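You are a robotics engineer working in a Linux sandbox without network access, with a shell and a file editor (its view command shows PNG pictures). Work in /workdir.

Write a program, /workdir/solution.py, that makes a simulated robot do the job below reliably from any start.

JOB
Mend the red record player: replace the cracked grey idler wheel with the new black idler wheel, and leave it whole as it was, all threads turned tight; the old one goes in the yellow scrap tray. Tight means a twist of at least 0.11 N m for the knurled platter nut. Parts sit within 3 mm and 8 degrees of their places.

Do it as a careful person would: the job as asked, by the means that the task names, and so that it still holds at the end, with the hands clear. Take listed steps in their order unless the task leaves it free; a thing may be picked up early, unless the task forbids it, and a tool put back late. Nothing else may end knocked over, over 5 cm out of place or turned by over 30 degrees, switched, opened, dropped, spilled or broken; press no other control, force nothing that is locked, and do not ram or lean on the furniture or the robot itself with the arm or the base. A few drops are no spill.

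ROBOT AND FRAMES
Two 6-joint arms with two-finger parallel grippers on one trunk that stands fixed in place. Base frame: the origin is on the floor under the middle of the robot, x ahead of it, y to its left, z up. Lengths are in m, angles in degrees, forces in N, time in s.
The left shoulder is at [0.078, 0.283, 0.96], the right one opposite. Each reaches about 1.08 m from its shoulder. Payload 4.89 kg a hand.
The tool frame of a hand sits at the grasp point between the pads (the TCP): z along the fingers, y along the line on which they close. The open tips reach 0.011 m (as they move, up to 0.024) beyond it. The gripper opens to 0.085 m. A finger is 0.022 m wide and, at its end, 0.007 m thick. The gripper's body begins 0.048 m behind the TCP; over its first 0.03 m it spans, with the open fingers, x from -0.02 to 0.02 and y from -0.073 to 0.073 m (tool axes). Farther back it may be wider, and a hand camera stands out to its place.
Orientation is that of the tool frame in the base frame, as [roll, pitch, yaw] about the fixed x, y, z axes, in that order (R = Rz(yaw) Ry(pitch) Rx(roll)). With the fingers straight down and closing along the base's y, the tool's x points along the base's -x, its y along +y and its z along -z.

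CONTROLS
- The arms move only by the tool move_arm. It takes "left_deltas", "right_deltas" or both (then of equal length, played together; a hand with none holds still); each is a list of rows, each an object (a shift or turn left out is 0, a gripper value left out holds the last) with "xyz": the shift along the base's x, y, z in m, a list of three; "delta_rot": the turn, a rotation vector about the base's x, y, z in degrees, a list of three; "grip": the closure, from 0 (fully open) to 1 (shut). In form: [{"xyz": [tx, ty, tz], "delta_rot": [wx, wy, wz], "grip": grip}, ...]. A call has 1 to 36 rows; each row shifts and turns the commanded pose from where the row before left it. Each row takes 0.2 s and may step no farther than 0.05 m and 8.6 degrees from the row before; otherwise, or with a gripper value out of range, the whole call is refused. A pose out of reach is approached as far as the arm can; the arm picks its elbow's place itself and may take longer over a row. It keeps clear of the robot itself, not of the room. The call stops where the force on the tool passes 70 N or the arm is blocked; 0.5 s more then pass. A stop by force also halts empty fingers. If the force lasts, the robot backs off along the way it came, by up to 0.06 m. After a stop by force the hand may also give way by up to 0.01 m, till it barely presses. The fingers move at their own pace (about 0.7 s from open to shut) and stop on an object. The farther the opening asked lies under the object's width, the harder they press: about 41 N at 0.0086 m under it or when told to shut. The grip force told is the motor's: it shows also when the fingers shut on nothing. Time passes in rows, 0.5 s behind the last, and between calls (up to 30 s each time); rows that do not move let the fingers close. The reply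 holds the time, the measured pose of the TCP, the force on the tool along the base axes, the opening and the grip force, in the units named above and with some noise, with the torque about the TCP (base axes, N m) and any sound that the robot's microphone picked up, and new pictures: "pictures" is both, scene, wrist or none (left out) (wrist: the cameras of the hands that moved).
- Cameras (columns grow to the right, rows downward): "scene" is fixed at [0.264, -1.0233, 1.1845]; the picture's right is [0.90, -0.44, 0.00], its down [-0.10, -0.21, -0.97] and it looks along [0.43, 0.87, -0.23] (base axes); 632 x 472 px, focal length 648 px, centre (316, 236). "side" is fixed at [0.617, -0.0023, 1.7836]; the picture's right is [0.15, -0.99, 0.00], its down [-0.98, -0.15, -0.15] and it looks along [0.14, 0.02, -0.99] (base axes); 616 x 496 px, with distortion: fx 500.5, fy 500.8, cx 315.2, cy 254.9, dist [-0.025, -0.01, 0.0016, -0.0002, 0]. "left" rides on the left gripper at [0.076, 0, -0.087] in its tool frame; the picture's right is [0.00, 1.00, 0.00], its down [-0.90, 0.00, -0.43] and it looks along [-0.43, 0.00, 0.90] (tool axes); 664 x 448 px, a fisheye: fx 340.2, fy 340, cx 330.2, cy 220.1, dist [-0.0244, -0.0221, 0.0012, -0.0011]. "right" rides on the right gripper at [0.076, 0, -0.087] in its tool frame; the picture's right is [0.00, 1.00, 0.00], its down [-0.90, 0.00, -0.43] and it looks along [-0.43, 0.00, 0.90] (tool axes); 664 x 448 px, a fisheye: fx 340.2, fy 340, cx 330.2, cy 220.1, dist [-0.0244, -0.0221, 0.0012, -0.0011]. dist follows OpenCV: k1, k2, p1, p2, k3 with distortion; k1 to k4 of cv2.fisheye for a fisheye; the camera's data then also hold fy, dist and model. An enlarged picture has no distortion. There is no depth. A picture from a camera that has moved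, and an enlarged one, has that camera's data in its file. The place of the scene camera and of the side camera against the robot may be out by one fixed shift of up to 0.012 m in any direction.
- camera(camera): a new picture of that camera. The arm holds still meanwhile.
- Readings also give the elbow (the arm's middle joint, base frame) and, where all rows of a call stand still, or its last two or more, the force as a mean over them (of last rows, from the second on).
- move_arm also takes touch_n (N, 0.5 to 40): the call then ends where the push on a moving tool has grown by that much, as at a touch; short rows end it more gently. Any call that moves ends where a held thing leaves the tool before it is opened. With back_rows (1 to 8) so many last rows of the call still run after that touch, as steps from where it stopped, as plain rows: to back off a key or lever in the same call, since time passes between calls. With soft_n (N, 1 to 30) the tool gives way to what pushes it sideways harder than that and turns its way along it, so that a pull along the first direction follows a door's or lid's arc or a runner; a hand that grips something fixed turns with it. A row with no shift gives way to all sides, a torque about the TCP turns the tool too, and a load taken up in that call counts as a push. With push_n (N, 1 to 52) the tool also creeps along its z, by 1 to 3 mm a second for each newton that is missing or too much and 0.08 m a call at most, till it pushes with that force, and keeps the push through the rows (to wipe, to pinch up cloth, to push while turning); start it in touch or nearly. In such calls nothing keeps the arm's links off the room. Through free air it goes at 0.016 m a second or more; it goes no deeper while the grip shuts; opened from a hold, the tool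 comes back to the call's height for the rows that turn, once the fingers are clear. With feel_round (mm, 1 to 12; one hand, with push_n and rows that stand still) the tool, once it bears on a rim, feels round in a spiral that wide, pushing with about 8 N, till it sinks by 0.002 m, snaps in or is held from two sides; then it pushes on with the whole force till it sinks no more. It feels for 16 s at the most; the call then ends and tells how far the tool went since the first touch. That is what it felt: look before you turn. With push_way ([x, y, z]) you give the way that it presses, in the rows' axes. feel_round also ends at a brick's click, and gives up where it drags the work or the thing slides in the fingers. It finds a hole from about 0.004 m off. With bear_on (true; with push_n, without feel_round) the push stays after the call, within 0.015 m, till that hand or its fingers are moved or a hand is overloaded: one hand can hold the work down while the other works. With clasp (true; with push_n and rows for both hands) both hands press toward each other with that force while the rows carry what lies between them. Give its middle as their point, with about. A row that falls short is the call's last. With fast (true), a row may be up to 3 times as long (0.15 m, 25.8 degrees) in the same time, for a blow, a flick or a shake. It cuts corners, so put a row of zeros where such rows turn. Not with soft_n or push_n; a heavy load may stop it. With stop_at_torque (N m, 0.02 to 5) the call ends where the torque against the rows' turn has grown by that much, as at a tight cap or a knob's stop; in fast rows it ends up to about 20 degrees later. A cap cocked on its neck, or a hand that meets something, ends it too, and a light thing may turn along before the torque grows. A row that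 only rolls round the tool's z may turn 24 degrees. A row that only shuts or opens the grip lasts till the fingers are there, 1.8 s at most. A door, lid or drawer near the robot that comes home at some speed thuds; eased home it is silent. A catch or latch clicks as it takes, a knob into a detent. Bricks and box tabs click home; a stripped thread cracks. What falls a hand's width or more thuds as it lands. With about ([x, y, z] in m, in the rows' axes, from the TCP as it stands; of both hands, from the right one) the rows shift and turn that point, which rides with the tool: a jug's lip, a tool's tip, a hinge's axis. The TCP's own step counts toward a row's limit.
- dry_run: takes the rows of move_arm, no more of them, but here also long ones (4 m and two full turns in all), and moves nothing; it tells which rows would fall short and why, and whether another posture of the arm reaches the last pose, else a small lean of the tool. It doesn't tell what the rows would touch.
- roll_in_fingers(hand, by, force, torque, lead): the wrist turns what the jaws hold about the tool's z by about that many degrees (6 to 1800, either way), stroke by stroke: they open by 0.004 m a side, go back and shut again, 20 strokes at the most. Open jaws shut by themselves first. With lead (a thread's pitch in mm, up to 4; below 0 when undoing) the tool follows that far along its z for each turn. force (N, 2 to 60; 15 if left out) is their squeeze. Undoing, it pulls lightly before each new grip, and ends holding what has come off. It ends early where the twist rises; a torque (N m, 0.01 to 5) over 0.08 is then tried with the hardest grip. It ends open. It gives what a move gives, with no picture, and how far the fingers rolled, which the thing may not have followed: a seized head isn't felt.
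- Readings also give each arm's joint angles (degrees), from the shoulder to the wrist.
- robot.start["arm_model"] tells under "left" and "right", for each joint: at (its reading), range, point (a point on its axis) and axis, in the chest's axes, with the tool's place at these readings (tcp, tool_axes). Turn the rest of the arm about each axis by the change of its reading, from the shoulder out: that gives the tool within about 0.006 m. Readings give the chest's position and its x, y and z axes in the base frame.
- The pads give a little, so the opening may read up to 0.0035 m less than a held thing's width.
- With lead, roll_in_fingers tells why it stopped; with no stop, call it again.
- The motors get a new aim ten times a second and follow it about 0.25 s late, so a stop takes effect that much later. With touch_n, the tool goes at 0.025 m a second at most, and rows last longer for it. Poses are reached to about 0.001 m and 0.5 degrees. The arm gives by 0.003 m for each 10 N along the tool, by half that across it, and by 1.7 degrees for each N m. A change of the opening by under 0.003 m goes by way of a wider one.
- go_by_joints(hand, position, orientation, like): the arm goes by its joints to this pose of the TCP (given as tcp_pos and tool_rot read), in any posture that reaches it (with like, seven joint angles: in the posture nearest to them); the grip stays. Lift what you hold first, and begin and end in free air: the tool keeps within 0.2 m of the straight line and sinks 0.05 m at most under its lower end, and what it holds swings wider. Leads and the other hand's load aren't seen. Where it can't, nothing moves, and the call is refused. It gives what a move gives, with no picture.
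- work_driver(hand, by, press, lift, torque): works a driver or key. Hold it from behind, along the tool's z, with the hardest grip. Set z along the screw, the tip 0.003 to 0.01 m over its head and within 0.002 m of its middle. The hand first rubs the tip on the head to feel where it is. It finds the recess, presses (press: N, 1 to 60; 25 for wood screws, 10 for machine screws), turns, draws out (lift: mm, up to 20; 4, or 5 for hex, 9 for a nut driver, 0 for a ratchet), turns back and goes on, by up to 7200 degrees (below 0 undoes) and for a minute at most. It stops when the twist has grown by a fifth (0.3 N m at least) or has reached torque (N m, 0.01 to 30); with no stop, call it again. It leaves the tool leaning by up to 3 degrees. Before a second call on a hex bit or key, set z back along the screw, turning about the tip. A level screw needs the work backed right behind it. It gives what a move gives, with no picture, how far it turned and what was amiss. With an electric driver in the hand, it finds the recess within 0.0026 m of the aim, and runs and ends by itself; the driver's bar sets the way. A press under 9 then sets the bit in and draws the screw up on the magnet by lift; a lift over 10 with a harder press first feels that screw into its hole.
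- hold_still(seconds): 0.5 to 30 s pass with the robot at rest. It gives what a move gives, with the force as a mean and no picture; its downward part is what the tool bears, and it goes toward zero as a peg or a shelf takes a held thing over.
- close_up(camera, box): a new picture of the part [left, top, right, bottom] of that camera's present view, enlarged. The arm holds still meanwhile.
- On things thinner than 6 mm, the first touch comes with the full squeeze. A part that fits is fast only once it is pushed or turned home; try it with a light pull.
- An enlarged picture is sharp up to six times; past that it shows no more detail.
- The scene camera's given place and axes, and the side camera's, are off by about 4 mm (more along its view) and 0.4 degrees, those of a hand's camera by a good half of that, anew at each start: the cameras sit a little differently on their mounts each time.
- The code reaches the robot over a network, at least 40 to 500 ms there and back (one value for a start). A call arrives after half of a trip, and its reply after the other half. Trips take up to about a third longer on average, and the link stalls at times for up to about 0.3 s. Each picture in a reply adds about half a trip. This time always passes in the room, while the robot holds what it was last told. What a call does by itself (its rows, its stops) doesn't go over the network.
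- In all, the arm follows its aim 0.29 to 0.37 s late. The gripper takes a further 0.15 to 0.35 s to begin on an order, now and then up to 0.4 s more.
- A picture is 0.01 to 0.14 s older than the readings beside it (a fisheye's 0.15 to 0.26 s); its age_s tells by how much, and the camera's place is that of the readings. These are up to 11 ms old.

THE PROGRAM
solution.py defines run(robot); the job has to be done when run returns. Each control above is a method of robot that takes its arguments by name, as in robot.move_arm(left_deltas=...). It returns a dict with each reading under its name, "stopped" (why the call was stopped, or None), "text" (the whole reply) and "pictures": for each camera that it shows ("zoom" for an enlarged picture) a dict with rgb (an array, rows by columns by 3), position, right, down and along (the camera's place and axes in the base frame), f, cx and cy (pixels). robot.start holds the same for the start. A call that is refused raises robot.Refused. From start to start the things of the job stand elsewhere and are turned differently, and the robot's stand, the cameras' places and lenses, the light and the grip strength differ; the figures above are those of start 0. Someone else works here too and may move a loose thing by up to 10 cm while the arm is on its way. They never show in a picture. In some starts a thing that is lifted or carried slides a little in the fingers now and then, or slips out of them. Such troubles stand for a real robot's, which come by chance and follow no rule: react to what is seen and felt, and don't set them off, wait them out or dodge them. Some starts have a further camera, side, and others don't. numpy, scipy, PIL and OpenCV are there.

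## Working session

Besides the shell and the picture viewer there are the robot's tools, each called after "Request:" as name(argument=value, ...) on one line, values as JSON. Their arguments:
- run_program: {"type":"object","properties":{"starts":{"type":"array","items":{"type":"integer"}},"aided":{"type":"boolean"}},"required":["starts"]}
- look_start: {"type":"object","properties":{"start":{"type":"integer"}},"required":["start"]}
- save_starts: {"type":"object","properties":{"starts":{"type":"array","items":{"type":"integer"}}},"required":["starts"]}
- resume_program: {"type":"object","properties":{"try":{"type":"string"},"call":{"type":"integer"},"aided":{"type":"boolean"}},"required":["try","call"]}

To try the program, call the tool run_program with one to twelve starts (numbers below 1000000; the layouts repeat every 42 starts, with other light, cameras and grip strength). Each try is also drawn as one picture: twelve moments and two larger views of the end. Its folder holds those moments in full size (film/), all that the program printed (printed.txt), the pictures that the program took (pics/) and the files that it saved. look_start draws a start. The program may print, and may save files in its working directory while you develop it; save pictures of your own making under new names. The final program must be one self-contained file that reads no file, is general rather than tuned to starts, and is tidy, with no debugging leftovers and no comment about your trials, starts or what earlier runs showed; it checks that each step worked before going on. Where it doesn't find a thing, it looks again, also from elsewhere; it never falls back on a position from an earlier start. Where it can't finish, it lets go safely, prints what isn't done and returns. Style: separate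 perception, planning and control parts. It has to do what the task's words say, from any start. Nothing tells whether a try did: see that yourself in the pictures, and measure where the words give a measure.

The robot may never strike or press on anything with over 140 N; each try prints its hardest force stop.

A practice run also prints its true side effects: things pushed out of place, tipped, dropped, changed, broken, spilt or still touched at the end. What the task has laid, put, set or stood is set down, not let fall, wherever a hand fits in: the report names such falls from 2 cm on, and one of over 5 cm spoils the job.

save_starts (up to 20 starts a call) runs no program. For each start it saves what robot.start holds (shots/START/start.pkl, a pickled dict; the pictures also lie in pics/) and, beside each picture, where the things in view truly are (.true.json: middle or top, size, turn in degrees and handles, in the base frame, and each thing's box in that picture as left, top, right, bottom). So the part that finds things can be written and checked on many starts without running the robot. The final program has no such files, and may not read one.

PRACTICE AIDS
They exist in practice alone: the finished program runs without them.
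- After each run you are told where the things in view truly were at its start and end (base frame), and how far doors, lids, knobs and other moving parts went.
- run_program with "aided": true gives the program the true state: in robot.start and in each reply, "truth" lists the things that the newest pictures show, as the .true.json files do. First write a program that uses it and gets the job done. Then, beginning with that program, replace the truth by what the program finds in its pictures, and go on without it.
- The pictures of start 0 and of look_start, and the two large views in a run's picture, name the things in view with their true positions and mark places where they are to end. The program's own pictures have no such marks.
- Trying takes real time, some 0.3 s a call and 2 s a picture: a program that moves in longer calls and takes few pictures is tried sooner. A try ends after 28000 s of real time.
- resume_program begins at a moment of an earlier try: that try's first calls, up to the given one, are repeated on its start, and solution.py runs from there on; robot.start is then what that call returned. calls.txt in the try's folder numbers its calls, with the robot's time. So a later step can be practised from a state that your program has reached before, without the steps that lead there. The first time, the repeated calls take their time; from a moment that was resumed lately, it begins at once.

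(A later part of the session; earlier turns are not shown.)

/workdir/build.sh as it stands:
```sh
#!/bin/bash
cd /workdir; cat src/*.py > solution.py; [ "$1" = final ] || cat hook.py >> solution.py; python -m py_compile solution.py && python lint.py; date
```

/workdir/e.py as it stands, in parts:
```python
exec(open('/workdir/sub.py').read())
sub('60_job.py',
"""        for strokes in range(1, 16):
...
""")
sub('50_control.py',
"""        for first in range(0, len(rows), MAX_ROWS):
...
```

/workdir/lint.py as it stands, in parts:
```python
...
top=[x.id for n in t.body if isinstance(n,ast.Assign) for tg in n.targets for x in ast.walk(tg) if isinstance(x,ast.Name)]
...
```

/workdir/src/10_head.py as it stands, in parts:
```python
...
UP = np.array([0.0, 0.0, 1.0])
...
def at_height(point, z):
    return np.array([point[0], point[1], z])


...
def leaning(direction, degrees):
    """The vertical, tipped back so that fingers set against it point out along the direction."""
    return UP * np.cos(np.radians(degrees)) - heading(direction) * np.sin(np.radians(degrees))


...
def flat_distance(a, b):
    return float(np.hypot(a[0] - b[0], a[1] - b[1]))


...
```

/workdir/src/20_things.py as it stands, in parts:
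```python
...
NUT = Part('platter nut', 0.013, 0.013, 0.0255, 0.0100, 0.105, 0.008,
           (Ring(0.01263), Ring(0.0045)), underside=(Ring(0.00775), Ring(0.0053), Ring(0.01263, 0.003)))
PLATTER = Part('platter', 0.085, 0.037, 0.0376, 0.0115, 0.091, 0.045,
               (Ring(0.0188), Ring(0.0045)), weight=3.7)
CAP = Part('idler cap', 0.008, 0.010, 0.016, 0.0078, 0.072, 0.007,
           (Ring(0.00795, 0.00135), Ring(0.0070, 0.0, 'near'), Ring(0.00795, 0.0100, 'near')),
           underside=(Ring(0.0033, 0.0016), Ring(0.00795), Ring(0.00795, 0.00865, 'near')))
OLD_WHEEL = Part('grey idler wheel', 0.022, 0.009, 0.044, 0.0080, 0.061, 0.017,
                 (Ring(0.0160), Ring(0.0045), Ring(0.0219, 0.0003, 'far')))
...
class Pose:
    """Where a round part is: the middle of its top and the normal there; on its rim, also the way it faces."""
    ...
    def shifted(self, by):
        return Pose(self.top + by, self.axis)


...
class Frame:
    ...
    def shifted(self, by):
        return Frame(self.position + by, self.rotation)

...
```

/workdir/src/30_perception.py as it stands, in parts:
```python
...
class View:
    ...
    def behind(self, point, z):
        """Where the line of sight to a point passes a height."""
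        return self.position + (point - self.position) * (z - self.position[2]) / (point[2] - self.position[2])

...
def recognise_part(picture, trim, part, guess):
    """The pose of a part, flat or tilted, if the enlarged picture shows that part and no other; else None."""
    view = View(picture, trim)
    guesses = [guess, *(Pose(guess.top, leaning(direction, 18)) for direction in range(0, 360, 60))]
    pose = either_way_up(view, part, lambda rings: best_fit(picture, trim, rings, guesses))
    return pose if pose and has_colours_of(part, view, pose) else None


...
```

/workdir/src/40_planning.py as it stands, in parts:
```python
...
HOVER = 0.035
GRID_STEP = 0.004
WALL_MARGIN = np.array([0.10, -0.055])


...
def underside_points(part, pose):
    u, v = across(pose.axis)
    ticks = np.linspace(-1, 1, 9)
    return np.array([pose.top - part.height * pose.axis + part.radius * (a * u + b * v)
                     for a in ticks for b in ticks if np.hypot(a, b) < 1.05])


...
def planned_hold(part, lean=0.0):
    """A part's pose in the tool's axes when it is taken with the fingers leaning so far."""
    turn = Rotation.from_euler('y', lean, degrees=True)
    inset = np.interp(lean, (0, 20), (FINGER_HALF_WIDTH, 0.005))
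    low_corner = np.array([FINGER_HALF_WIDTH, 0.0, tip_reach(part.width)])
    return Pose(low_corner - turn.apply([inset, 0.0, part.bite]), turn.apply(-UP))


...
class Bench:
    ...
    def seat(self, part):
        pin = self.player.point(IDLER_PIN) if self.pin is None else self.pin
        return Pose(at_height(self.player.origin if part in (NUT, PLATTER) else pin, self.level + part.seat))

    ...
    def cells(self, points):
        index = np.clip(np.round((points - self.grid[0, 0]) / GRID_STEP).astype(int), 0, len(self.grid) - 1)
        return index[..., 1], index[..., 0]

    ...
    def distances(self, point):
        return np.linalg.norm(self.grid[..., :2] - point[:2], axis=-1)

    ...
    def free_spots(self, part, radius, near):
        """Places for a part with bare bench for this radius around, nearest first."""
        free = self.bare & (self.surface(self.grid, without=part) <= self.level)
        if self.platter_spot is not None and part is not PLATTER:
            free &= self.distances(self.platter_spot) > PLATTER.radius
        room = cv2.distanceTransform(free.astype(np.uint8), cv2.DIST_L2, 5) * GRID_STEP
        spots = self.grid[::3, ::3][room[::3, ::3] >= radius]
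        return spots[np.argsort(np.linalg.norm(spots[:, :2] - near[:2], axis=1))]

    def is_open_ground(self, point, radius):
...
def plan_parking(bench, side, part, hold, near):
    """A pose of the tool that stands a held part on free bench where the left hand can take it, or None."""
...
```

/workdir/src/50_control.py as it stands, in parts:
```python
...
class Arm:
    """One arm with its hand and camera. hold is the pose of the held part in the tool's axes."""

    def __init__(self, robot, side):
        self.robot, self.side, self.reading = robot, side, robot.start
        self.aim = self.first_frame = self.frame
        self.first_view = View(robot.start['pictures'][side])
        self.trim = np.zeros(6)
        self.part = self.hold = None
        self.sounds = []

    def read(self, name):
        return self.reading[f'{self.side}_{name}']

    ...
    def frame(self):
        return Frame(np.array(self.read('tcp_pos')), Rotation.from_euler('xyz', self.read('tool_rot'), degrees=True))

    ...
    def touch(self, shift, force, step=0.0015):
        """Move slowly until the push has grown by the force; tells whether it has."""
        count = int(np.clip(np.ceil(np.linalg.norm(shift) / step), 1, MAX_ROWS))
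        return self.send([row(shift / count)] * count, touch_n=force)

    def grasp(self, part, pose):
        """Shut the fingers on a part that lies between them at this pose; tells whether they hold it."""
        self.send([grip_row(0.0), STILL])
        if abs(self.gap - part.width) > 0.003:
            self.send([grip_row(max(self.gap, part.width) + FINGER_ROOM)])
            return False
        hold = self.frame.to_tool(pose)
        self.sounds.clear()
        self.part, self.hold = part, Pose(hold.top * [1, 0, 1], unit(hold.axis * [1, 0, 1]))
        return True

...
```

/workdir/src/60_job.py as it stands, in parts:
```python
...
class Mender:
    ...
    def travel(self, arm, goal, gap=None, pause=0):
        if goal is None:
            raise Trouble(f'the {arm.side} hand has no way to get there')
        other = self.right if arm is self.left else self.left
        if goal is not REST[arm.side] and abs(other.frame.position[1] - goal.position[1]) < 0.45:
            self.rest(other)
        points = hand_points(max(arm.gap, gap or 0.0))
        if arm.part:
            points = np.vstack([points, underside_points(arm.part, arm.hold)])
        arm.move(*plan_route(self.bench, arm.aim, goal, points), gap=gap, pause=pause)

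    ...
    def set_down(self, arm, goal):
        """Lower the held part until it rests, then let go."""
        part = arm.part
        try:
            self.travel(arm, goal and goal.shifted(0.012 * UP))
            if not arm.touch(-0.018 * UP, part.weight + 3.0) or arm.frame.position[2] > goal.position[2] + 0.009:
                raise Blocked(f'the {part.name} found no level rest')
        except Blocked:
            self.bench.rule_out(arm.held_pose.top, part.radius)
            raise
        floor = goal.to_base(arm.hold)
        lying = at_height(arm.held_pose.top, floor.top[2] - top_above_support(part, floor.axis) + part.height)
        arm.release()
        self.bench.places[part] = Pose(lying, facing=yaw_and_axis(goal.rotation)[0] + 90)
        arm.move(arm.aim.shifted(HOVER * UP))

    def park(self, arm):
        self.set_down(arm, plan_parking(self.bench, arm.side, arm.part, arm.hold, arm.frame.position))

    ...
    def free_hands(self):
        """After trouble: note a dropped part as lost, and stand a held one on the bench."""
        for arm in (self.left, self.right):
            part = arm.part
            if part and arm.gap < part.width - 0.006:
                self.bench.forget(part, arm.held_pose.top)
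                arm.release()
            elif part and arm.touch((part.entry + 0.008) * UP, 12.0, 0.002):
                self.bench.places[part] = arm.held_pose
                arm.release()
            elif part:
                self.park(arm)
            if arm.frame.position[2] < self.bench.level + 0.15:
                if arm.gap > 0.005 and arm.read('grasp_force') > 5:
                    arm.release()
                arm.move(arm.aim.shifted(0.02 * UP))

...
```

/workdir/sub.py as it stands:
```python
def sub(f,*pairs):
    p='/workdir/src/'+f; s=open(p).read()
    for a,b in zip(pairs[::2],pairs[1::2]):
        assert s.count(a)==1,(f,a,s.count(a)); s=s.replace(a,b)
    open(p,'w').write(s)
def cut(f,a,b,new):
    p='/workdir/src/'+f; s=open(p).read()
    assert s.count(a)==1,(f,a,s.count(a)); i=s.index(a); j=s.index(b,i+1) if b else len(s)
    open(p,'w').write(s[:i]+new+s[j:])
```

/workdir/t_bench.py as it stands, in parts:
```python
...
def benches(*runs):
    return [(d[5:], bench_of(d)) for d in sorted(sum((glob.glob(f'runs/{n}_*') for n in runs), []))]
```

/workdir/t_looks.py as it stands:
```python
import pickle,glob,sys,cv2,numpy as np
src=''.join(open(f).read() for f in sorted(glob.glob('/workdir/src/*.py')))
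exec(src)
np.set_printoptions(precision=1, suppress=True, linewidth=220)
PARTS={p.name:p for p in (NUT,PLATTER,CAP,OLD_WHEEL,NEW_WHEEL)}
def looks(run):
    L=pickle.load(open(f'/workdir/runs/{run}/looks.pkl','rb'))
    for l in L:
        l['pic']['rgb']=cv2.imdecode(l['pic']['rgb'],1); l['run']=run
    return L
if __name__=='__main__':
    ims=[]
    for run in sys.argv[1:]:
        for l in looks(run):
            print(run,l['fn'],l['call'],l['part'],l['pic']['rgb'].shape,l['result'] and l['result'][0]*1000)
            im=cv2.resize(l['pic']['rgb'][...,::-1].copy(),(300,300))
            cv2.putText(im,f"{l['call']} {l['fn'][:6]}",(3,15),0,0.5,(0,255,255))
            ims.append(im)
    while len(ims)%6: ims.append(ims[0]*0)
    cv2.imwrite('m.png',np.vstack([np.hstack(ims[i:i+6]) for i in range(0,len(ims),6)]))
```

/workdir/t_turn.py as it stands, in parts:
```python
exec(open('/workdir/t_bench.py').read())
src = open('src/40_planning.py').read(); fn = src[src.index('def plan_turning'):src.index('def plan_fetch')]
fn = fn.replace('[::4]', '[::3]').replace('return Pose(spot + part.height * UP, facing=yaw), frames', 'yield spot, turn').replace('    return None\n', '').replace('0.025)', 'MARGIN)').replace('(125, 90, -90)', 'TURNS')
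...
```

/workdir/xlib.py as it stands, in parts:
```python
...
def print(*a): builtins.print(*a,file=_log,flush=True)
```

```bash
cd /workdir && cat t_pics.py; python t_pics.py 044_start2031 98 101 109 385 387; ls runs/044_start2031/pics | sed -n 1,60p | tr '\n' ' '
```

```text
import sys, pickle, cv2, numpy as np
L = pickle.load(open(f'runs/{sys.argv[1]}/looks.pkl', 'rb')); want = list(map(int, sys.argv[2:]))
ims = []
for l in L:
    if l['call'] in want:
        im = cv2.resize(cv2.imdecode(l['pic']['rgb'], 1), (400, 400))[..., ::-1].copy()
        cv2.putText(im, f"#{l['call']} {l['fn']}", (5, 18), 0, 0.6, (0, 0, 255), 2); ims.append(im)
while len(ims) % 3: ims.append(0 * ims[0])
cv2.imwrite('m.png', np.vstack([np.hstack(ims[i:i + 3]) for i in range(0, len(ims), 3)]))
000_left.json 000_left.png 000_right.json 000_right.png 000_scene.json 000_scene.png 000_side.json 000_side.png 002_right.json 002_right.png 003_zoom.json 003_zoom.png 007_right.json 007_right.png 010_left.json 010_left.png 014_left.json 014_left.png 016_zoom.json 016_zoom.png 021_zoom.json 021_zoom.png 024_zoom.json 024_zoom.png 026_zoom.json 026_zoom.png 030_zoom.json 030_zoom.png 033_zoom.json 033_zoom.png 047_zoom.json 047_zoom.png 107_zoom.json 107_zoom.png 117_left.json 117_left.png 119_left.json 119_left.png 122_left.json 122_left.png 124_left.json 124_left.png 125_zoom.json 125_zoom.png 126_zoom.json 126_zoom.png 127_zoom.json 127_zoom.png 128_zoom.json 128_zoom.png 131_left.json 131_left.png 132_zoom.json 132_zoom.png 133_zoom.json 133_zoom.png 134_zoom.json 134_zoom.png 136_left.json 136_left.png 
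```

View /workdir/m.png

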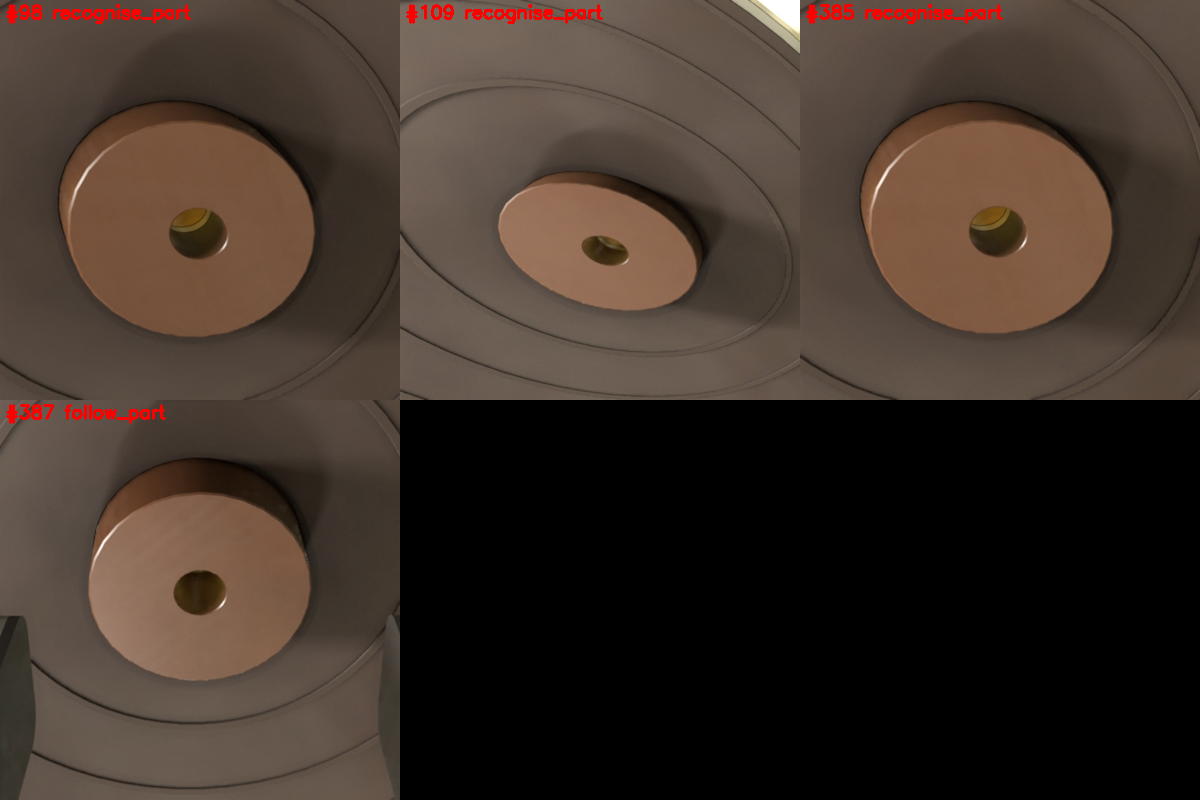

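```bash
cd /workdir && cat t_rec.py; nproc; free -g
```

```text
from t_looks import *
import os
for p in sorted(glob.glob('runs/0*/looks.pkl')):
    run=p.split('/')[1]
    for l in looks(run):
        if l['fn']=='recognise_part':
            r=recognise_part(l['pic'],l['trim'],PARTS[l['part']],Pose(*l['expected']))
            if r or l['result']: print(run,l['call'],l['part'],l['result'] and l['result'][0]*1000,r and (r.top*1000,round(r.tilt),round(ring_support(View(l['pic'],l['trim']),PARTS[l['part']].rings,r),2)))
2
               total        used        free      shared  buff/cache   available
Mem:               3           0           3           0           0           3
Swap:              0           0           0
```

```bash
cd /workdir && cat t_looks.py && python - <<'EOF'
exec(open('/workdir/sub.py').read())
sub('30_perception.py',
"""    guesses = [guess, *(Pose(guess.top, leaning(direction, 18)) for direction in range(0, 360, 60))]
""",
"""    slants = ((0.0, 18), (0.025, 18), (0.0, 34), (0.035, 34)) if part is PLATTER else ((0.0, 18),)
    guesses = [guess, *(Pose(view.behind(guess.top, guess.top[2] + rise), leaning(direction, tilt))
                        for (rise, tilt), direction in product(slants, range(0, 360, 60)))]
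""")
EOF
./build.sh; cat > t_rec2.py <<'EOF'
from t_looks import *
import time
n = 0
for p in sorted(glob.glob('runs/0[2-9]*/looks.pkl')):
    run = p.split('/')[1]; k = 0
    for l in looks(run):
        if l['fn'] == 'recognise_part' and l['part'] == 'platter':
            k += 1
            if k > 14: break
            t = time.time(); r = recognise_part(l['pic'], l['trim'], PLATTER, Pose(*l['expected']))
            T = [x['centre'] for x in l['truth'] or [] if x['name'] == 'record platter']
            near = T and np.hypot(*(np.array(T[0]) - l['expected'][0])[:2]) < 0.035
            if r or l['result'] or near: print(run, l['call'], 'old', l['result'] and (l['result'][0] * 1000).round(), 'new', r and ((r.top * 1000).round(), round(r.tilt)), 'truth', T, '%.1fs' % (time.time() - t), flush=True)
            else: n += 1
print('negatives', n)
EOF
timeout 550 python t_rec2.py
```

```text
import pickle,glob,sys,cv2,numpy as np
src=''.join(open(f).read() for f in sorted(glob.glob('/workdir/src/*.py')))
exec(src)
np.set_printoptions(precision=1, suppress=True, linewidth=220)
PARTS={p.name:p for p in (NUT,PLATTER,CAP,OLD_WHEEL,NEW_WHEEL)}
def looks(run):
    L=pickle.load(open(f'/workdir/runs/{run}/looks.pkl','rb'))
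    for l in L:
        l['pic']['rgb']=cv2.imdecode(l['pic']['rgb'],1); l['run']=run
    return L
if __name__=='__main__':
    ims=[]
    for run in sys.argv[1:]:
        for l in looks(run):
            print(run,l['fn'],l['call'],l['part'],l['pic']['rgb'].shape,l['result'] and l['result'][0]*1000)
            im=cv2.resize(l['pic']['rgb'][...,::-1].copy(),(300,300))
            cv2.putText(im,f"{l['call']} {l['fn'][:6]}",(3,15),0,0.5,(0,255,255))
            ims.append(im)
    while len(ims)%6: ims.append(ims[0]*0)
    cv2.imwrite('m.png',np.vstack([np.hstack(ims[i:i+6]) for i in range(0,len(ims),6)]))
unused: [] long lines: [] lines 1648
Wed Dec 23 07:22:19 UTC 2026
022_start8 150 old [725. 348. 767.] new (array([725., 348., 769.]), 3) truth [[0.726, 0.346, 0.748]] 1.8s
023_start22 148 old [839. 497. 768.] new (array([839., 497., 768.]), 0) truth [[0.84, 0.498, 0.748]] 1.1s
023_start29 165 old [818. 443. 768.] new (array([818., 443., 768.]), 0) truth [[0.817, 0.445, 0.748]] 1.1s
023_start31 151 old [833. 221. 823.] new (array([833., 221., 824.]), 18) truth [[0.835, 0.215, 0.805]] 1.2s
024_start42 169 old [725. 553. 767.] new (array([725., 553., 767.]), 2) truth [[0.724, 0.552, 0.748]] 1.1s
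024_start45 120 old [869. 406. 769.] new (array([869., 406., 769.]), 1) truth [[0.87, 0.405, 0.748]] 1.2s
024_start46 107 old [855. 302. 801.] new (array([855., 302., 801.]), 26) truth [[0.855, 0.294, 0.784]] 1.4s
024_start47 232 old [845. 339. 795.] new (array([845., 338., 796.]), 21) truth [[0.845, 0.331, 0.778]] 1.9s
024_start48 122 old [727. 372. 766.] new (array([727., 372., 766.]), 0) truth [[0.729, 0.371, 0.748]] 1.9s
024_start49 255 old [912. 404. 795.] new (array([912., 404., 794.]), 20) truth [[0.911, 0.399, 0.777]] 2.1s
024_start50 120 old [820. 155. 822.] new (array([820., 155., 822.]), 0) truth [[0.82, 0.155, 0.802]] 2.5s
026_start12 114 old [798. 359. 767.] new (array([798., 359., 769.]), 2) truth [[0.798, 0.359, 0.748]] 2.1s
026_start12 120 old [862. 426. 768.] new (array([861., 426., 770.]), 1) truth [[0.862, 0.427, 0.748]] 2.1s
026_start12 123 old [862. 426. 768.] new (array([862., 426., 768.]), 1) truth [[0.862, 0.427, 0.748]] 2.2s
026_start12 126 old [862. 426. 768.] new (array([862., 426., 768.]), 0) truth [[0.862, 0.427, 0.748]] 2.0s
026_start12 129 old [862. 426. 768.] new (array([862., 426., 768.]), 0) truth [[0.862, 0.427, 0.748]] 1.2s
027_start12 114 old [787. 146. 820.] new (array([787., 147., 820.]), 1) truth [] 1.3s
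028_start12 113 old [787. 147. 820.] new (array([787., 147., 820.]), 2) truth [] 1.4s
028_start27 212 old [935. 555. 768.] new (array([935., 555., 768.]), 0) truth [[0.935, 0.556, 0.748]] 1.2s
030_start1 109 old [893. 358. 822.] new (array([893., 358., 821.]), 17) truth [[0.891, 0.355, 0.805]] 2.0s
030_start1 122 old [895. 358. 822.] new (array([895., 358., 822.]), 18) truth [[0.892, 0.354, 0.805]] 2.0s
030_start13 99 old [919. 372. 768.] new (array([919., 372., 767.]), 0) truth [[0.918, 0.372, 0.748]] 1.8s
030_start16 95 old [907. 433. 767.] new (array([906., 433., 768.]), 3) truth [[0.908, 0.432, 0.748]] 1.9s
030_start20 299 old [919. 386. 767.] new (array([919., 386., 767.]), 0) truth [[0.92, 0.388, 0.748]] 1.8s
030_start25 206 old [829. 438. 792.] new (array([829., 438., 793.]), 19) truth [[0.832, 0.433, 0.775]] 1.9s
030_start3 218 old None new (array([747., 330., 802.]), 26) truth [[0.746, 0.321, 0.784]] 2.4s
030_start3 219 old [748. 330. 801.] new (array([747., 330., 802.]), 26) truth [[0.746, 0.321, 0.784]] 2.2s
030_start31 120 old [833. 295. 797.] new (array([833., 295., 797.]), 21) truth [[0.835, 0.288, 0.778]] 2.2s
030_start7 106 old [910. 404. 796.] new (array([910., 404., 796.]), 21) truth [[0.907, 0.398, 0.778]] 2.1s
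030_start9 94 old [861. 257. 824.] new (array([861., 257., 824.]), 18) truth [[0.858, 0.251, 0.805]] 2.0s
037_start1010 92 old [855. 159. 822.] new (array([855., 159., 821.]), 1) truth [[0.855, 0.16, 0.802]] 2.4s
037_start1012 276 old [888. 405. 768.] new (array([888., 405., 768.]), 0) truth [[0.889, 0.404, 0.748]] 1.8s
038_start2025 92 old [861. 257. 823.] new (array([861., 257., 823.]), 17) truth [[0.857, 0.252, 0.805]] 1.8s
044_start2029 94 old [823. 156. 822.] new (array([823., 156., 822.]), 0) truth [[0.824, 0.154, 0.802]] 2.4s
044_start2030 200 old [751. 484. 768.] new (array([751., 484., 768.]), 0) truth [[0.752, 0.485, 0.748]] 2.1s
044_start2031 98 old None new (array([895., 208., 856.]), 33) truth [[0.891, 0.197, 0.841]] 2.5s
044_start2031 109 old None new None truth [[0.891, 0.197, 0.841]] 1.4s
044_start2031 115 old None new None truth [[0.891, 0.197, 0.841]] 1.5s
044_start2031 123 old None new None truth [[0.891, 0.197, 0.841]] 1.4s
044_start2034 179 old [918. 402. 768.] new (array([918., 402., 768.]), 0) truth [[0.917, 0.402, 0.748]] 1.1s
negatives 10
```

```bash
cd /workdir && python - <<'EOF'
exec(open('/workdir/sub.py').read())
sub('40_planning.py',
"""        \"\"\"Places for a part with bare bench for this radius around, nearest first.\"\"\"
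""",
"""        \"\"\"Places for a part with bare bench for this radius around; first those that are near and far from the edge.\"\"\"
""",
"""        room = cv2.distanceTransform(free.astype(np.uint8), cv2.DIST_L2, 5) * GRID_STEP
        spots = self.grid[::3, ::3][room[::3, ::3] >= radius]
        return spots[np.argsort(np.linalg.norm(spots[:, :2] - near[:2], axis=1))]
""",
"""        room, inside = (cv2.distanceTransform(area.astype(np.uint8), cv2.DIST_L2, 5)[::3, ::3] * GRID_STEP
                        for area in (free, self.outline))
        cost = self.distances(near)[::3, ::3] + 2.5 * np.maximum(0.0, EDGE_MARGIN - inside)
        return self.grid[::3, ::3][room >= radius][np.argsort(cost[room >= radius])]
""",
"GRID_STEP = 0.004\n", "GRID_STEP = 0.004\nEDGE_MARGIN = 0.13\n")
sub('50_control.py',
"""    \"\"\"One arm with its hand and camera. hold is the pose of the held part in the tool's axes.\"\"\"
""",
"""    \"\"\"One arm with its hand and camera.

    hold is the pose of the held part in the tool's axes; sag is how much lower than that it may hang.
    \"\"\"
""",
"""        self.part = self.hold = None
        self.sounds = []
""",
"""        self.part = self.hold = None
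        self.sag = 0.0
        self.sounds = []
""",
"""        self.sounds.clear()
""", """        self.sounds.clear()
        self.sag = 0.0
""")
sub('60_job.py',
"underside_points(arm.part, arm.hold)])", "underside_points(arm.part, arm.hold) + arm.sag * UP])",
"""            self.travel(arm, goal and goal.shifted(0.012 * UP))
            if not arm.touch(-0.018 * UP, part.weight + 3.0) or arm.frame.position[2] > goal.position[2] + 0.009:
""",
"""            self.travel(arm, goal and goal.shifted((0.012 + arm.sag) * UP))
            rests = arm.touch(-(0.018 + arm.sag) * UP, part.weight + 3.0)
            if not rests or arm.frame.position[2] > goal.position[2] + 0.009 + arm.sag:
""",
"""        \"\"\"After trouble: note a dropped part as lost, and stand a held one on the bench.\"\"\"""",
"""        \"\"\"After trouble: note a dropped part as lost; stand a held one, which may have tipped, on the bench.\"\"\"""",
"""            elif part:
                self.park(arm)
""",
"""            elif part:
                arm.sag = min(part.radius, 0.018)
                self.park(arm)
""")
EOF
./build.sh; cat > t_edge.py <<'EOF'
exec(open('/workdir/t_bench.py').read())
np.set_printoptions(precision=0, suppress=True, linewidth=220)
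for name, b in benches('033', '034', '038'):
    inside = cv2.distanceTransform(b.outline.astype(np.uint8), cv2.DIST_L2, 5) * 4
    out = []
    for EDGE_MARGIN in (0.0, 0.13):
        b.places = {p: b.seat(p) for p in (NUT, PLATTER, CAP, OLD_WHEEL)}; b.platter_spot = None
        t = time.time()
        b.platter_spot = plan_parking(b, 'left', PLATTER, planned_hold(PLATTER), b.player.origin).position
        for p in (NUT, PLATTER, CAP):
            at = b.places.pop(p).top
            f = plan_parking(b, 'left', p, planned_hold(p), at)
            b.places[p] = Pose(at_height(f.position, b.level + p.height))
            out.append('%s e%3.0f d%3.0f' % (f.position[:2] * 1000, inside[b.cells(f.position)], flat_distance(at, f.position) * 1000))
        out.append('%.1fs |' % (time.time() - t))
    print(name[4:], *out)
EOF
python t_edge.py
```

```text
unused: [] long lines: [] lines 1657
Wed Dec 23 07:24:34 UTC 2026
start51 [702. 276.] e 96 d155 [894. 396.] e268 d223 [666. 228.] e 60 d117 0.5s | [738. 336.] e132 d177 [894. 396.] e268 d223 [750. -24.] e144 d197 0.7s |
start52 [750. 228.] e 92 d161 [774. 360.] e116 d234 [714. 180.] e 56 d126 0.7s | [798. 288.] e140 d161 [942. 396.] e276 d239 [762. 240.] e104 d115 0.7s |
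start53 [702. 132.] e 46 d153 [786. 396.] e128 d217 [726.  72.] e 72 d113 0.7s | [942. 348.] e284 d188 [822. 408.] e164 d222 [762. -24.] e108 d167 0.8s |
start54 [654.  60.] e 48 d160 [726. 348.] e120 d211 [666.  -0.] e 60 d134 0.7s | [930. 228.] e324 d163 [762. 360.] e156 d215 [774. -84.] e168 d178 0.7s |
start55 [702.  60.] e 92 d152 [918. 372.] e308 d231 [750.  12.] e140 d114 0.7s | [738.  24.] e128 d161 [918. 372.] e308 d231 [786. -24.] e176 d136 0.7s |
start56 [690. 156.] e 80 d156 [726. 420.] e116 d214 [726.  96.] e116 d115 0.7s | [942. 360.] e332 d173 [750. 432.] e140 d215 [738.  72.] e128 d125 0.7s |
start57 [750. 252.] e 92 d155 [942. 396.] e276 d220 [714. 192.] e 56 d119 0.7s | [786. 312.] e128 d165 [942. 396.] e276 d220 [786. -12.] e128 d186 0.7s |
start59 [702. 168.] e 96 d153 [858. 384.] e252 d217 [702. 108.] e 96 d112 0.7s | [738. 324.] e132 d195 [858. 384.] e252 d217 [702. 120.] e 96 d111 0.7s |
start60 [714. 120.] e 56 d157 [870. 336.] e212 d210 [714.  60.] e 56 d115 0.7s | [786. -96.] e128 d237 [870. 336.] e212 d210 [714.  84.] e 56 d111 0.8s |
start61 [714. 312.] e 56 d191 [846. 384.] e188 d209 [774. -36.] e120 d172 0.8s | [810. -48.] e156 d226 [846. 384.] e188 d209 [774. -96.] e120 d232 0.8s |
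start62 [762. 192.] e104 d159 [918. 396.] e256 d209 [774. 120.] e116 d109 0.8s | [774. 120.] e116 d162 [918. 396.] e256 d209 [774.  60.] e116 d136 0.8s |
start63 [654. 396.] e 48 d155 [714. 636.] e108 d299 [666. 456.] e 60 d154 0.8s | [834. 504.] e228 d156 [738. 660.] e132 d316 [726. 144.] e124 d183 0.8s |
start1008 [930. 300.] e324 d155 [714. 432.] e108 d227 [714.  84.] e108 d111 0.7s | [930. 300.] e324 d155 [906. 432.] e288 d238 [738.  48.] e132 d126 0.8s |
start1024 [714. 276.] e108 d155 [882. 444.] e272 d233 [678. 216.] e 72 d122 0.8s | [738. 324.] e132 d162 [882. 444.] e272 d233 [750.  24.] e144 d179 0.6s |
start1030 [882. 372.] e272 d182 [750. 384.] e140 d217 [654. 276.] e 46 d156 0.5s | [882. 372.] e272 d182 [750. 384.] e140 d217 [822.  12.] e216 d204 0.5s |
start1031 [738. 192.] e 80 d152 [942. 360.] e252 d209 [714. 132.] e 56 d122 0.5s | [810. 336.] e152 d194 [942. 360.] e252 d209 [786. -60.] e128 d193 0.5s |
start1032 [666. 228.] e 64 d155 [894. 372.] e292 d213 [690. 288.] e 88 d154 0.5s | [762. 360.] e160 d191 [894. 372.] e292 d213 [738. -24.] e136 d176 0.5s |
start1033 [762. 204.] e104 d155 [810. 480.] e152 d214 [786. 144.] e128 d122 0.5s | [798. 132.] e140 d180 [810. 480.] e152 d214 [822.  72.] e164 d165 0.5s |
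start1034 [942. 336.] e336 d166 [714. 360.] e108 d221 [666. 228.] e 60 d137 0.5s | [942. 336.] e336 d166 [738. 384.] e132 d226 [894. 372.] e288 d202 0.5s |
start1035 [762. 276.] e 56 d153 [870. 528.] e160 d208 [774. 216.] e 68 d117 0.5s | [846.  84.] e140 d247 [870. 528.] e160 d208 [786. 168.] e 80 d138 0.6s |
start1036 [918. 180.] e308 d159 [762. 396.] e152 d215 [714. -36.] e108 d175 0.5s | [918. 180.] e308 d159 [762. 396.] e152 d215 [738. -36.] e132 d176 0.5s |
start1037 [918. 288.] e308 d190 [786. 360.] e176 d211 [666. 300.] e 56 d212 0.5s | [918. 288.] e308 d190 [786. 360.] e176 d211 [918. 348.] e308 d296 0.5s |
start1038 [726. 300.] e120 d156 [894. 432.] e284 d215 [702. 240.] e 96 d113 0.5s | [738. 336.] e132 d168 [894. 432.] e284 d215 [738.  36.] e132 d173 0.5s |
start1039 [678. 144.] e 72 d153 [834. 348.] e228 d209 [678.  84.] e 72 d110 0.5s | [798. -84.] e192 d226 [834. 348.] e228 d209 [738. -72.] e132 d178 0.5s |
start2016 [690. 108.] e 84 d157 [714. 432.] e108 d225 [726.  60.] e120 d124 0.5s | [906. 336.] e300 d157 [738. 456.] e132 d241 [726.  72.] e120 d114 0.6s |
start2017 [738. 384.] e 84 d156 [930. 492.] e276 d216 [702. 324.] e 48 d113 0.5s | [786. 456.] e132 d184 [930. 492.] e276 d216 [786.  84.] e132 d190 0.5s |
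start2018 [750.  48.] e 92 d153 [774. 456.] e120 d306 [774. -12.] e116 d138 0.5s | [942. 300.] e288 d165 [786. 468.] e132 d315 [786.  12.] e128 d111 0.5s |
start2019 [918. 192.] e312 d157 [762. 408.] e156 d217 [930. 252.] e324 d235 0.5s | [918. 192.] e312 d157 [762. 408.] e156 d217 [930. 252.] e324 d235 0.5s |
start2020 [738. 120.] e 80 d154 [834. 372.] e176 d208 [750.  60.] e 92 d118 0.5s | [762.  12.] e104 d199 [834. 372.] e176 d208 [738. 120.] e 80 d113 0.5s |
start2021 [666. 156.] e 64 d153 [786. 408.] e180 d210 [678.  84.] e 76 d121 0.5s | [942. 336.] e328 d188 [786. 408.] e180 d210 [774. -24.] e172 d175 0.5s |
start2022 [666.  84.] e 60 d155 [714. 360.] e108 d225 [714.  24.] e108 d110 0.5s | [918. 264.] e312 d158 [738. 372.] e132 d228 [738. -12.] e132 d123 0.5s |
start2023 [714. 300.] e 60 d153 [930. 456.] e276 d211 [726. 360.] e 72 d151 0.5s | [786. 432.] e132 d191 [930. 456.] e276 d211 [786.  48.] e132 d185 0.7s |
start2024 [702.  60.] e 96 d153 [726. 348.] e116 d215 [738.  -0.] e132 d121 0.7s | [930. 276.] e320 d162 [762. 372.] e152 d225 [738.  -0.] e132 d121 0.5s |
start2025 [702. 276.] e 92 d155 [894. 396.] e268 d221 [666. 228.] e 56 d117 0.5s | [750. 348.] e140 d181 [894. 396.] e268 d221 [738. -12.] e128 d188 0.5s |
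start2026 [750. 228.] e 92 d159 [774. 360.] e116 d232 [714. 180.] e 56 d124 0.5s | [798. 288.] e140 d159 [942. 396.] e268 d239 [762. 240.] e104 d113 0.5s |
start2027 [714. 108.] e 56 d156 [786. 396.] e128 d216 [738.  48.] e 80 d122 0.5s | [786. -36.] e128 d233 [822. 408.] e164 d221 [750.  24.] e 92 d133 0.6s |
```

Request:
run_program(starts=[2040,2041,2042,2043,2044,2045,2046,2047,2058,2059,2060,2061], aided=true)

```text
start 2040: the program ran to its end; ended at 452 s after 212 calls; force stops 0; side effects: none; picture: runs/045_start2040/film.png
truly, at the start (base frame, m): red record player middle [0.801, 0.146, 0.78], turned -110.0 degrees; black idler wheel middle [0.968, -0.152, 0.734], turned -177.0 degrees; record platter middle [0.812, 0.176, 0.802], turned -110.0 degrees; knurled platter nut middle [0.812, 0.176, 0.828], turned -110.0 degrees; player scrap top [0.698, -0.151, 0.734], turned -79.0 degrees; yellow scrap tray middle [0.698, -0.151, 0.744], turned -79.0 degrees
truly, at the end (base frame, m): red record player middle [0.801, 0.146, 0.78], turned -110.0 degrees; black idler wheel middle [0.758, 0.151, 0.787], turned -169.0 degrees; record platter middle [0.812, 0.176, 0.802], turned -110.0 degrees; white idler cap middle [0.759, 0.151, 0.797], turned -109.0 degrees; knurled platter nut middle [0.811, 0.176, 0.828], turned 35.0 degrees; cracked grey idler wheel middle [0.7, -0.153, 0.738], turned -132.0 degrees; player scrap top [0.698, -0.151, 0.734], turned -79.0 degrees; yellow scrap tray middle [0.698, -0.151, 0.744], turned -79.0 degrees

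start 2041: the program ran to its end; ended at 520 s after 248 calls; force stops 0; side effects: none; picture: runs/045_start2041/film.png
truly, at the start (base frame, m): red record player middle [0.909, 0.255, 0.78], turned -63.0 degrees; black idler wheel middle [0.923, -0.083, 0.743], turned -80.0 degrees; record platter middle [0.894, 0.283, 0.802], turned -63.0 degrees; knurled platter nut middle [0.894, 0.283, 0.828], turned -63.0 degrees; player scrap top [0.763, -0.073, 0.734], turned -74.0 degrees; yellow scrap tray middle [0.763, -0.073, 0.744], turned -74.0 degrees
truly, at the end (base frame, m): red record player middle [0.909, 0.255, 0.78], turned -63.0 degrees; black idler wheel middle [0.876, 0.228, 0.787], turned -85.0 degrees; record platter middle [0.894, 0.283, 0.802], turned -62.0 degrees; white idler cap middle [0.876, 0.227, 0.797], turned -63.0 degrees; knurled platter nut middle [0.894, 0.283, 0.828], turned 70.0 degrees; cracked grey idler wheel middle [0.764, -0.074, 0.738], turned -125.0 degrees; player scrap top [0.763, -0.073, 0.734], turned -74.0 degrees

start 2042: the program ran to its end; ended at 519 s after 238 calls; force stops 0; side effects: none; picture: runs/045_start2042/film.png
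truly, at the start (base frame, m): red record player middle [0.834, 0.17, 0.78], turned -137.0 degrees; black idler wheel middle [0.98, -0.067, 0.734], turned 87.0 degrees; record platter middle [0.857, 0.192, 0.802], turned -137.0 degrees; knurled platter nut middle [0.857, 0.192, 0.828], turned -137.0 degrees; player scrap top [0.733, -0.122, 0.734], turned -84.0 degrees; yellow scrap tray middle [0.733, -0.122, 0.744], turned -84.0 degrees; new spares board middle [0.876, -0.137, 0.734], turned -98.0 degrees
truly, at the end (base frame, m): red record player middle [0.833, 0.17, 0.78], turned -137.0 degrees; black idler wheel middle [0.799, 0.194, 0.787], turned 97.0 degrees; record platter middle [0.857, 0.192, 0.802], turned -137.0 degrees; knurled platter nut middle [0.857, 0.192, 0.828], turned 89.0 degrees; cracked grey idler wheel middle [0.735, -0.124, 0.738], turned -129.0 degrees; player scrap top [0.733, -0.122, 0.734], turned -84.0 degrees; yellow scrap tray middle [0.733, -0.122, 0.744], turned -84.0 degrees

start 2043: the program ran to its end; ended at 523 s after 229 calls; force stops 0; side effects: none; picture: runs/045_start2043/film.png
truly, at the start (base frame, m): red record player middle [0.913, 0.291, 0.78], turned -79.0 degrees; black idler wheel middle [1.021, -0.122, 0.743], turned 71.0 degrees; record platter middle [0.906, 0.322, 0.802], turned -79.0 degrees; knurled platter nut middle [0.906, 0.322, 0.828], turned -79.0 degrees; player scrap top [0.79, -0.038, 0.734], turned -98.0 degrees; yellow scrap tray middle [0.79, -0.038, 0.744], turned -98.0 degrees
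truly, at the end (base frame, m): red record player middle [0.913, 0.291, 0.78], turned -79.0 degrees; black idler wheel middle [0.874, 0.273, 0.787], turned 67.0 degrees; record platter middle [0.907, 0.323, 0.802], turned -79.0 degrees; white idler cap middle [0.874, 0.274, 0.797], turned -79.0 degrees; knurled platter nut middle [0.906, 0.322, 0.828], turned 71.0 degrees; cracked grey idler wheel middle [0.793, -0.04, 0.738], turned -122.0 degrees; player scrap top [0.79, -0.038, 0.734], turned -98.0 degrees

start 2044: the program ran to its end; ended at 498 s after 207 calls; force stops 0; side effects: none; picture: runs/045_start2044/film.png
truly, at the start (base frame, m): red record player middle [0.759, 0.15, 0.78], turned -89.0 degrees; black idler wheel middle [0.915, -0.048, 0.734], turned -11.0 degrees; record platter middle [0.758, 0.182, 0.802], turned -89.0 degrees; knurled platter nut middle [0.758, 0.182, 0.828], turned -89.0 degrees; player scrap top [0.707, -0.168, 0.734], turned -97.0 degrees; yellow scrap tray middle [0.707, -0.168, 0.744], turned -97.0 degrees; new spares board middle [0.888, -0.196, 0.734], turned -120.0 degrees
truly, at the end (base frame, m): red record player middle [0.758, 0.15, 0.78], turned -89.0 degrees; black idler wheel middle [0.717, 0.14, 0.787], turned -9.0 degrees; record platter middle [0.759, 0.182, 0.802], turned -89.0 degrees; white idler cap middle [0.717, 0.141, 0.797], turned -89.0 degrees; knurled platter nut middle [0.758, 0.182, 0.828], turned 50.0 degrees; cracked grey idler wheel middle [0.709, -0.171, 0.738], turned -133.0 degrees; player scrap top [0.707, -0.168, 0.734], turned -97.0 degrees; yellow scrap tray middle [0.707, -0.168, 0.744], turned -97.0 degrees

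start 2045: the program ran to its end; ended at 480 s after 215 calls; force stops 0; side effects: none; picture: runs/045_start2045/film.png
truly, at the start (base frame, m): red record player middle [0.79, 0.119, 0.78], turned -86.0 degrees; black idler wheel middle [0.872, -0.09, 0.743], turned 112.0 degrees; record platter middle [0.788, 0.151, 0.802], turned -86.0 degrees; knurled platter nut middle [0.788, 0.151, 0.828], turned -86.0 degrees; player scrap top [0.723, -0.127, 0.734], turned -91.0 degrees; yellow scrap tray middle [0.723, -0.127, 0.744], turned -91.0 degrees; new spares board middle [0.919, -0.142, 0.734], turned -73.0 degrees
truly, at the end (base frame, m): red record player middle [0.79, 0.119, 0.78], turned -86.0 degrees; black idler wheel middle [0.749, 0.107, 0.787], turned 105.0 degrees; record platter middle [0.787, 0.151, 0.802], turned -86.0 degrees; knurled platter nut middle [0.787, 0.151, 0.828], turned 57.0 degrees; cracked grey idler wheel middle [0.726, -0.129, 0.738], turned -129.0 degrees; player scrap top [0.723, -0.127, 0.734], turned -91.0 degrees; yellow scrap tray middle [0.723, -0.127, 0.744], turned -91.0 degrees

start 2046: the program ran to its end; ended at 471 s after 222 calls; force stops 0; side effects: none; picture: runs/045_start2046/film.png
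truly, at the start (base frame, m): red record player middle [0.848, 0.189, 0.78], turned -109.0 degrees; black idler wheel middle [0.909, -0.153, 0.743], turned -51.0 degrees; record platter middle [0.859, 0.22, 0.802], turned -109.0 degrees; knurled platter nut middle [0.859, 0.22, 0.828], turned -109.0 degrees; player scrap top [0.741, -0.117, 0.734], turned -77.0 degrees; yellow scrap tray middle [0.741, -0.117, 0.744], turned -77.0 degrees
truly, at the end (base frame, m): red record player middle [0.848, 0.189, 0.78], turned -109.0 degrees; black idler wheel middle [0.806, 0.194, 0.787], turned -34.0 degrees; record platter middle [0.859, 0.22, 0.802], turned -109.0 degrees; white idler cap middle [0.806, 0.194, 0.797], turned -110.0 degrees; knurled platter nut middle [0.859, 0.22, 0.828], turned 35.0 degrees; cracked grey idler wheel middle [0.744, -0.12, 0.738], turned -128.0 degrees; player scrap top [0.741, -0.117, 0.734], turned -77.0 degrees; yellow scrap tray middle [0.741, -0.117, 0.744], turned -77.0 degrees

start 2047: the program ran to its end; ended at 495 s after 234 calls; force stops 0; side effects: none; picture: runs/045_start2047/film.png
truly, at the start (base frame, m): red record player middle [0.831, 0.109, 0.78], turned -92.0 degrees; black idler wheel middle [0.871, -0.207, 0.743], turned 165.0 degrees; record platter middle [0.832, 0.141, 0.802], turned -92.0 degrees; knurled platter nut middle [0.832, 0.141, 0.828], turned -92.0 degrees; player scrap top [0.733, -0.22, 0.734], turned -112.0 degrees; yellow scrap tray middle [0.733, -0.22, 0.744], turned -112.0 degrees; new spares board middle [0.887, -0.189, 0.734], turned -82.0 degrees
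truly, at the end (base frame, m): red record player middle [0.83, 0.109, 0.78], turned -92.0 degrees; black idler wheel middle [0.788, 0.101, 0.787], turned 173.0 degrees; record platter middle [0.831, 0.141, 0.802], turned -91.0 degrees; white idler cap middle [0.789, 0.101, 0.797], turned -92.0 degrees; knurled platter nut middle [0.831, 0.141, 0.828], turned 141.0 degrees; cracked grey idler wheel middle [0.736, -0.225, 0.738], turned -126.0 degrees; player scrap top [0.733, -0.22, 0.734], turned -112.0 degrees; yellow scrap tray middle [0.733, -0.22, 0.744], turned -112.0 degrees

start 2058: the program ran to its end; ended at 588 s after 271 calls; force stops 0; side effects: none; picture: runs/045_start2058/film.png
truly, at the start (base frame, m): red record player middle [0.819, 0.198, 0.78], turned -48.0 degrees; black idler wheel middle [0.94, -0.222, 0.734], turned -83.0 degrees; record platter middle [0.798, 0.222, 0.802], turned -48.0 degrees; knurled platter nut middle [0.798, 0.222, 0.828], turned -48.0 degrees; player scrap top [0.696, -0.094, 0.734], turned -92.0 degrees; yellow scrap tray middle [0.696, -0.094, 0.744], turned -92.0 degrees; new spares board middle [0.841, -0.071, 0.734], turned -88.0 degrees
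truly, at the end (base frame, m): red record player middle [0.819, 0.198, 0.78], turned -47.0 degrees; black idler wheel middle [0.795, 0.163, 0.787], turned -62.0 degrees; record platter middle [0.797, 0.222, 0.802], turned -47.0 degrees; white idler cap middle [0.795, 0.163, 0.797], turned -27.0 degrees; knurled platter nut middle [0.797, 0.221, 0.828], turned 99.0 degrees; cracked grey idler wheel middle [0.699, -0.098, 0.738], turned -130.0 degrees; player scrap top [0.696, -0.094, 0.734], turned -92.0 degrees

start 2059: the program ran to its end; ended at 2092 s after 861 calls; force stops 0; side effects: none; picture: runs/045_start2059/film.png
truly, at the start (base frame, m): red record player middle [0.843, 0.26, 0.78], turned -122.0 degrees; black idler wheel middle [1.005, -0.012, 0.743], turned 112.0 degrees; record platter middle [0.86, 0.287, 0.802], turned -122.0 degrees; knurled platter nut middle [0.86, 0.287, 0.828], turned -122.0 degrees; player scrap top [0.768, -0.034, 0.734], turned -86.0 degrees; yellow scrap tray middle [0.768, -0.034, 0.744], turned -86.0 degrees; new spares board middle [0.945, -0.038, 0.734], turned -102.0 degrees
truly, at the end (base frame, m): red record player middle [0.843, 0.26, 0.78], turned -122.0 degrees; black idler wheel middle [0.803, 0.274, 0.787], turned 110.0 degrees; record platter middle [0.931, 0.491, 0.748], turned -122.0 degrees; white idler cap middle [0.856, 0.555, 0.738], turned -150.0 degrees; knurled platter nut middle [0.786, 0.456, 0.736], turned -150.0 degrees; cracked grey idler wheel middle [0.769, -0.036, 0.738], turned -122.0 degrees; player scrap top [0.768, -0.034, 0.734], turned -86.0 degrees
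Stopped: the idler cap lies where no hand can take it. Not done: press on the idler cap; put on the platter; start the platter nut on its thread; turn the platter nut tight.

start 2060: the program ran to its end; ended at 542 s after 231 calls; force stops 0; side effects: none; picture: runs/045_start2060/film.png
truly, at the start (base frame, m): red record player middle [0.877, 0.137, 0.78], turned -46.0 degrees; black idler wheel middle [0.967, -0.117, 0.734], turned -116.0 degrees; record platter middle [0.855, 0.16, 0.802], turned -46.0 degrees; knurled platter nut middle [0.855, 0.16, 0.828], turned -46.0 degrees; player scrap top [0.767, -0.233, 0.734], turned -113.0 degrees; yellow scrap tray middle [0.767, -0.233, 0.744], turned -113.0 degrees
truly, at the end (base frame, m): red record player middle [0.877, 0.137, 0.78], turned -46.0 degrees; black idler wheel middle [0.854, 0.101, 0.787], turned -68.0 degrees; record platter middle [0.855, 0.16, 0.802], turned -46.0 degrees; white idler cap middle [0.854, 0.102, 0.797], turned -46.0 degrees; knurled platter nut middle [0.855, 0.16, 0.828], turned 106.0 degrees; cracked grey idler wheel middle [0.771, -0.24, 0.738], turned -133.0 degrees; player scrap top [0.767, -0.233, 0.734], turned -113.0 degrees; yellow scrap tray middle [0.767, -0.233, 0.744], turned -113.0 degrees

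start 2061: the program ran to its end; ended at 518 s after 225 calls; force stops 0; side effects: none; picture: runs/045_start2061/film.png
truly, at the start (base frame, m): red record player middle [0.761, 0.161, 0.78], turned -91.0 degrees; black idler wheel middle [0.931, -0.001, 0.734], turned -121.0 degrees; record platter middle [0.761, 0.193, 0.802], turned -91.0 degrees; knurled platter nut middle [0.761, 0.193, 0.828], turned -91.0 degrees; player scrap top [0.731, -0.072, 0.734], turned -106.0 degrees; yellow scrap tray middle [0.731, -0.072, 0.744], turned -106.0 degrees; new spares board middle [0.894, -0.146, 0.734], turned -86.0 degrees
truly, at the end (base frame, m): red record player middle [0.761, 0.161, 0.78], turned -91.0 degrees; black idler wheel middle [0.719, 0.152, 0.787], turned -126.0 degrees; record platter middle [0.761, 0.193, 0.802], turned -91.0 degrees; white idler cap middle [0.72, 0.152, 0.797], turned -91.0 degrees; knurled platter nut middle [0.761, 0.193, 0.828], turned 35.0 degrees; cracked grey idler wheel middle [0.732, -0.073, 0.738], turned -127.0 degrees; player scrap top [0.731, -0.072, 0.734], turned -106.0 degrees
```

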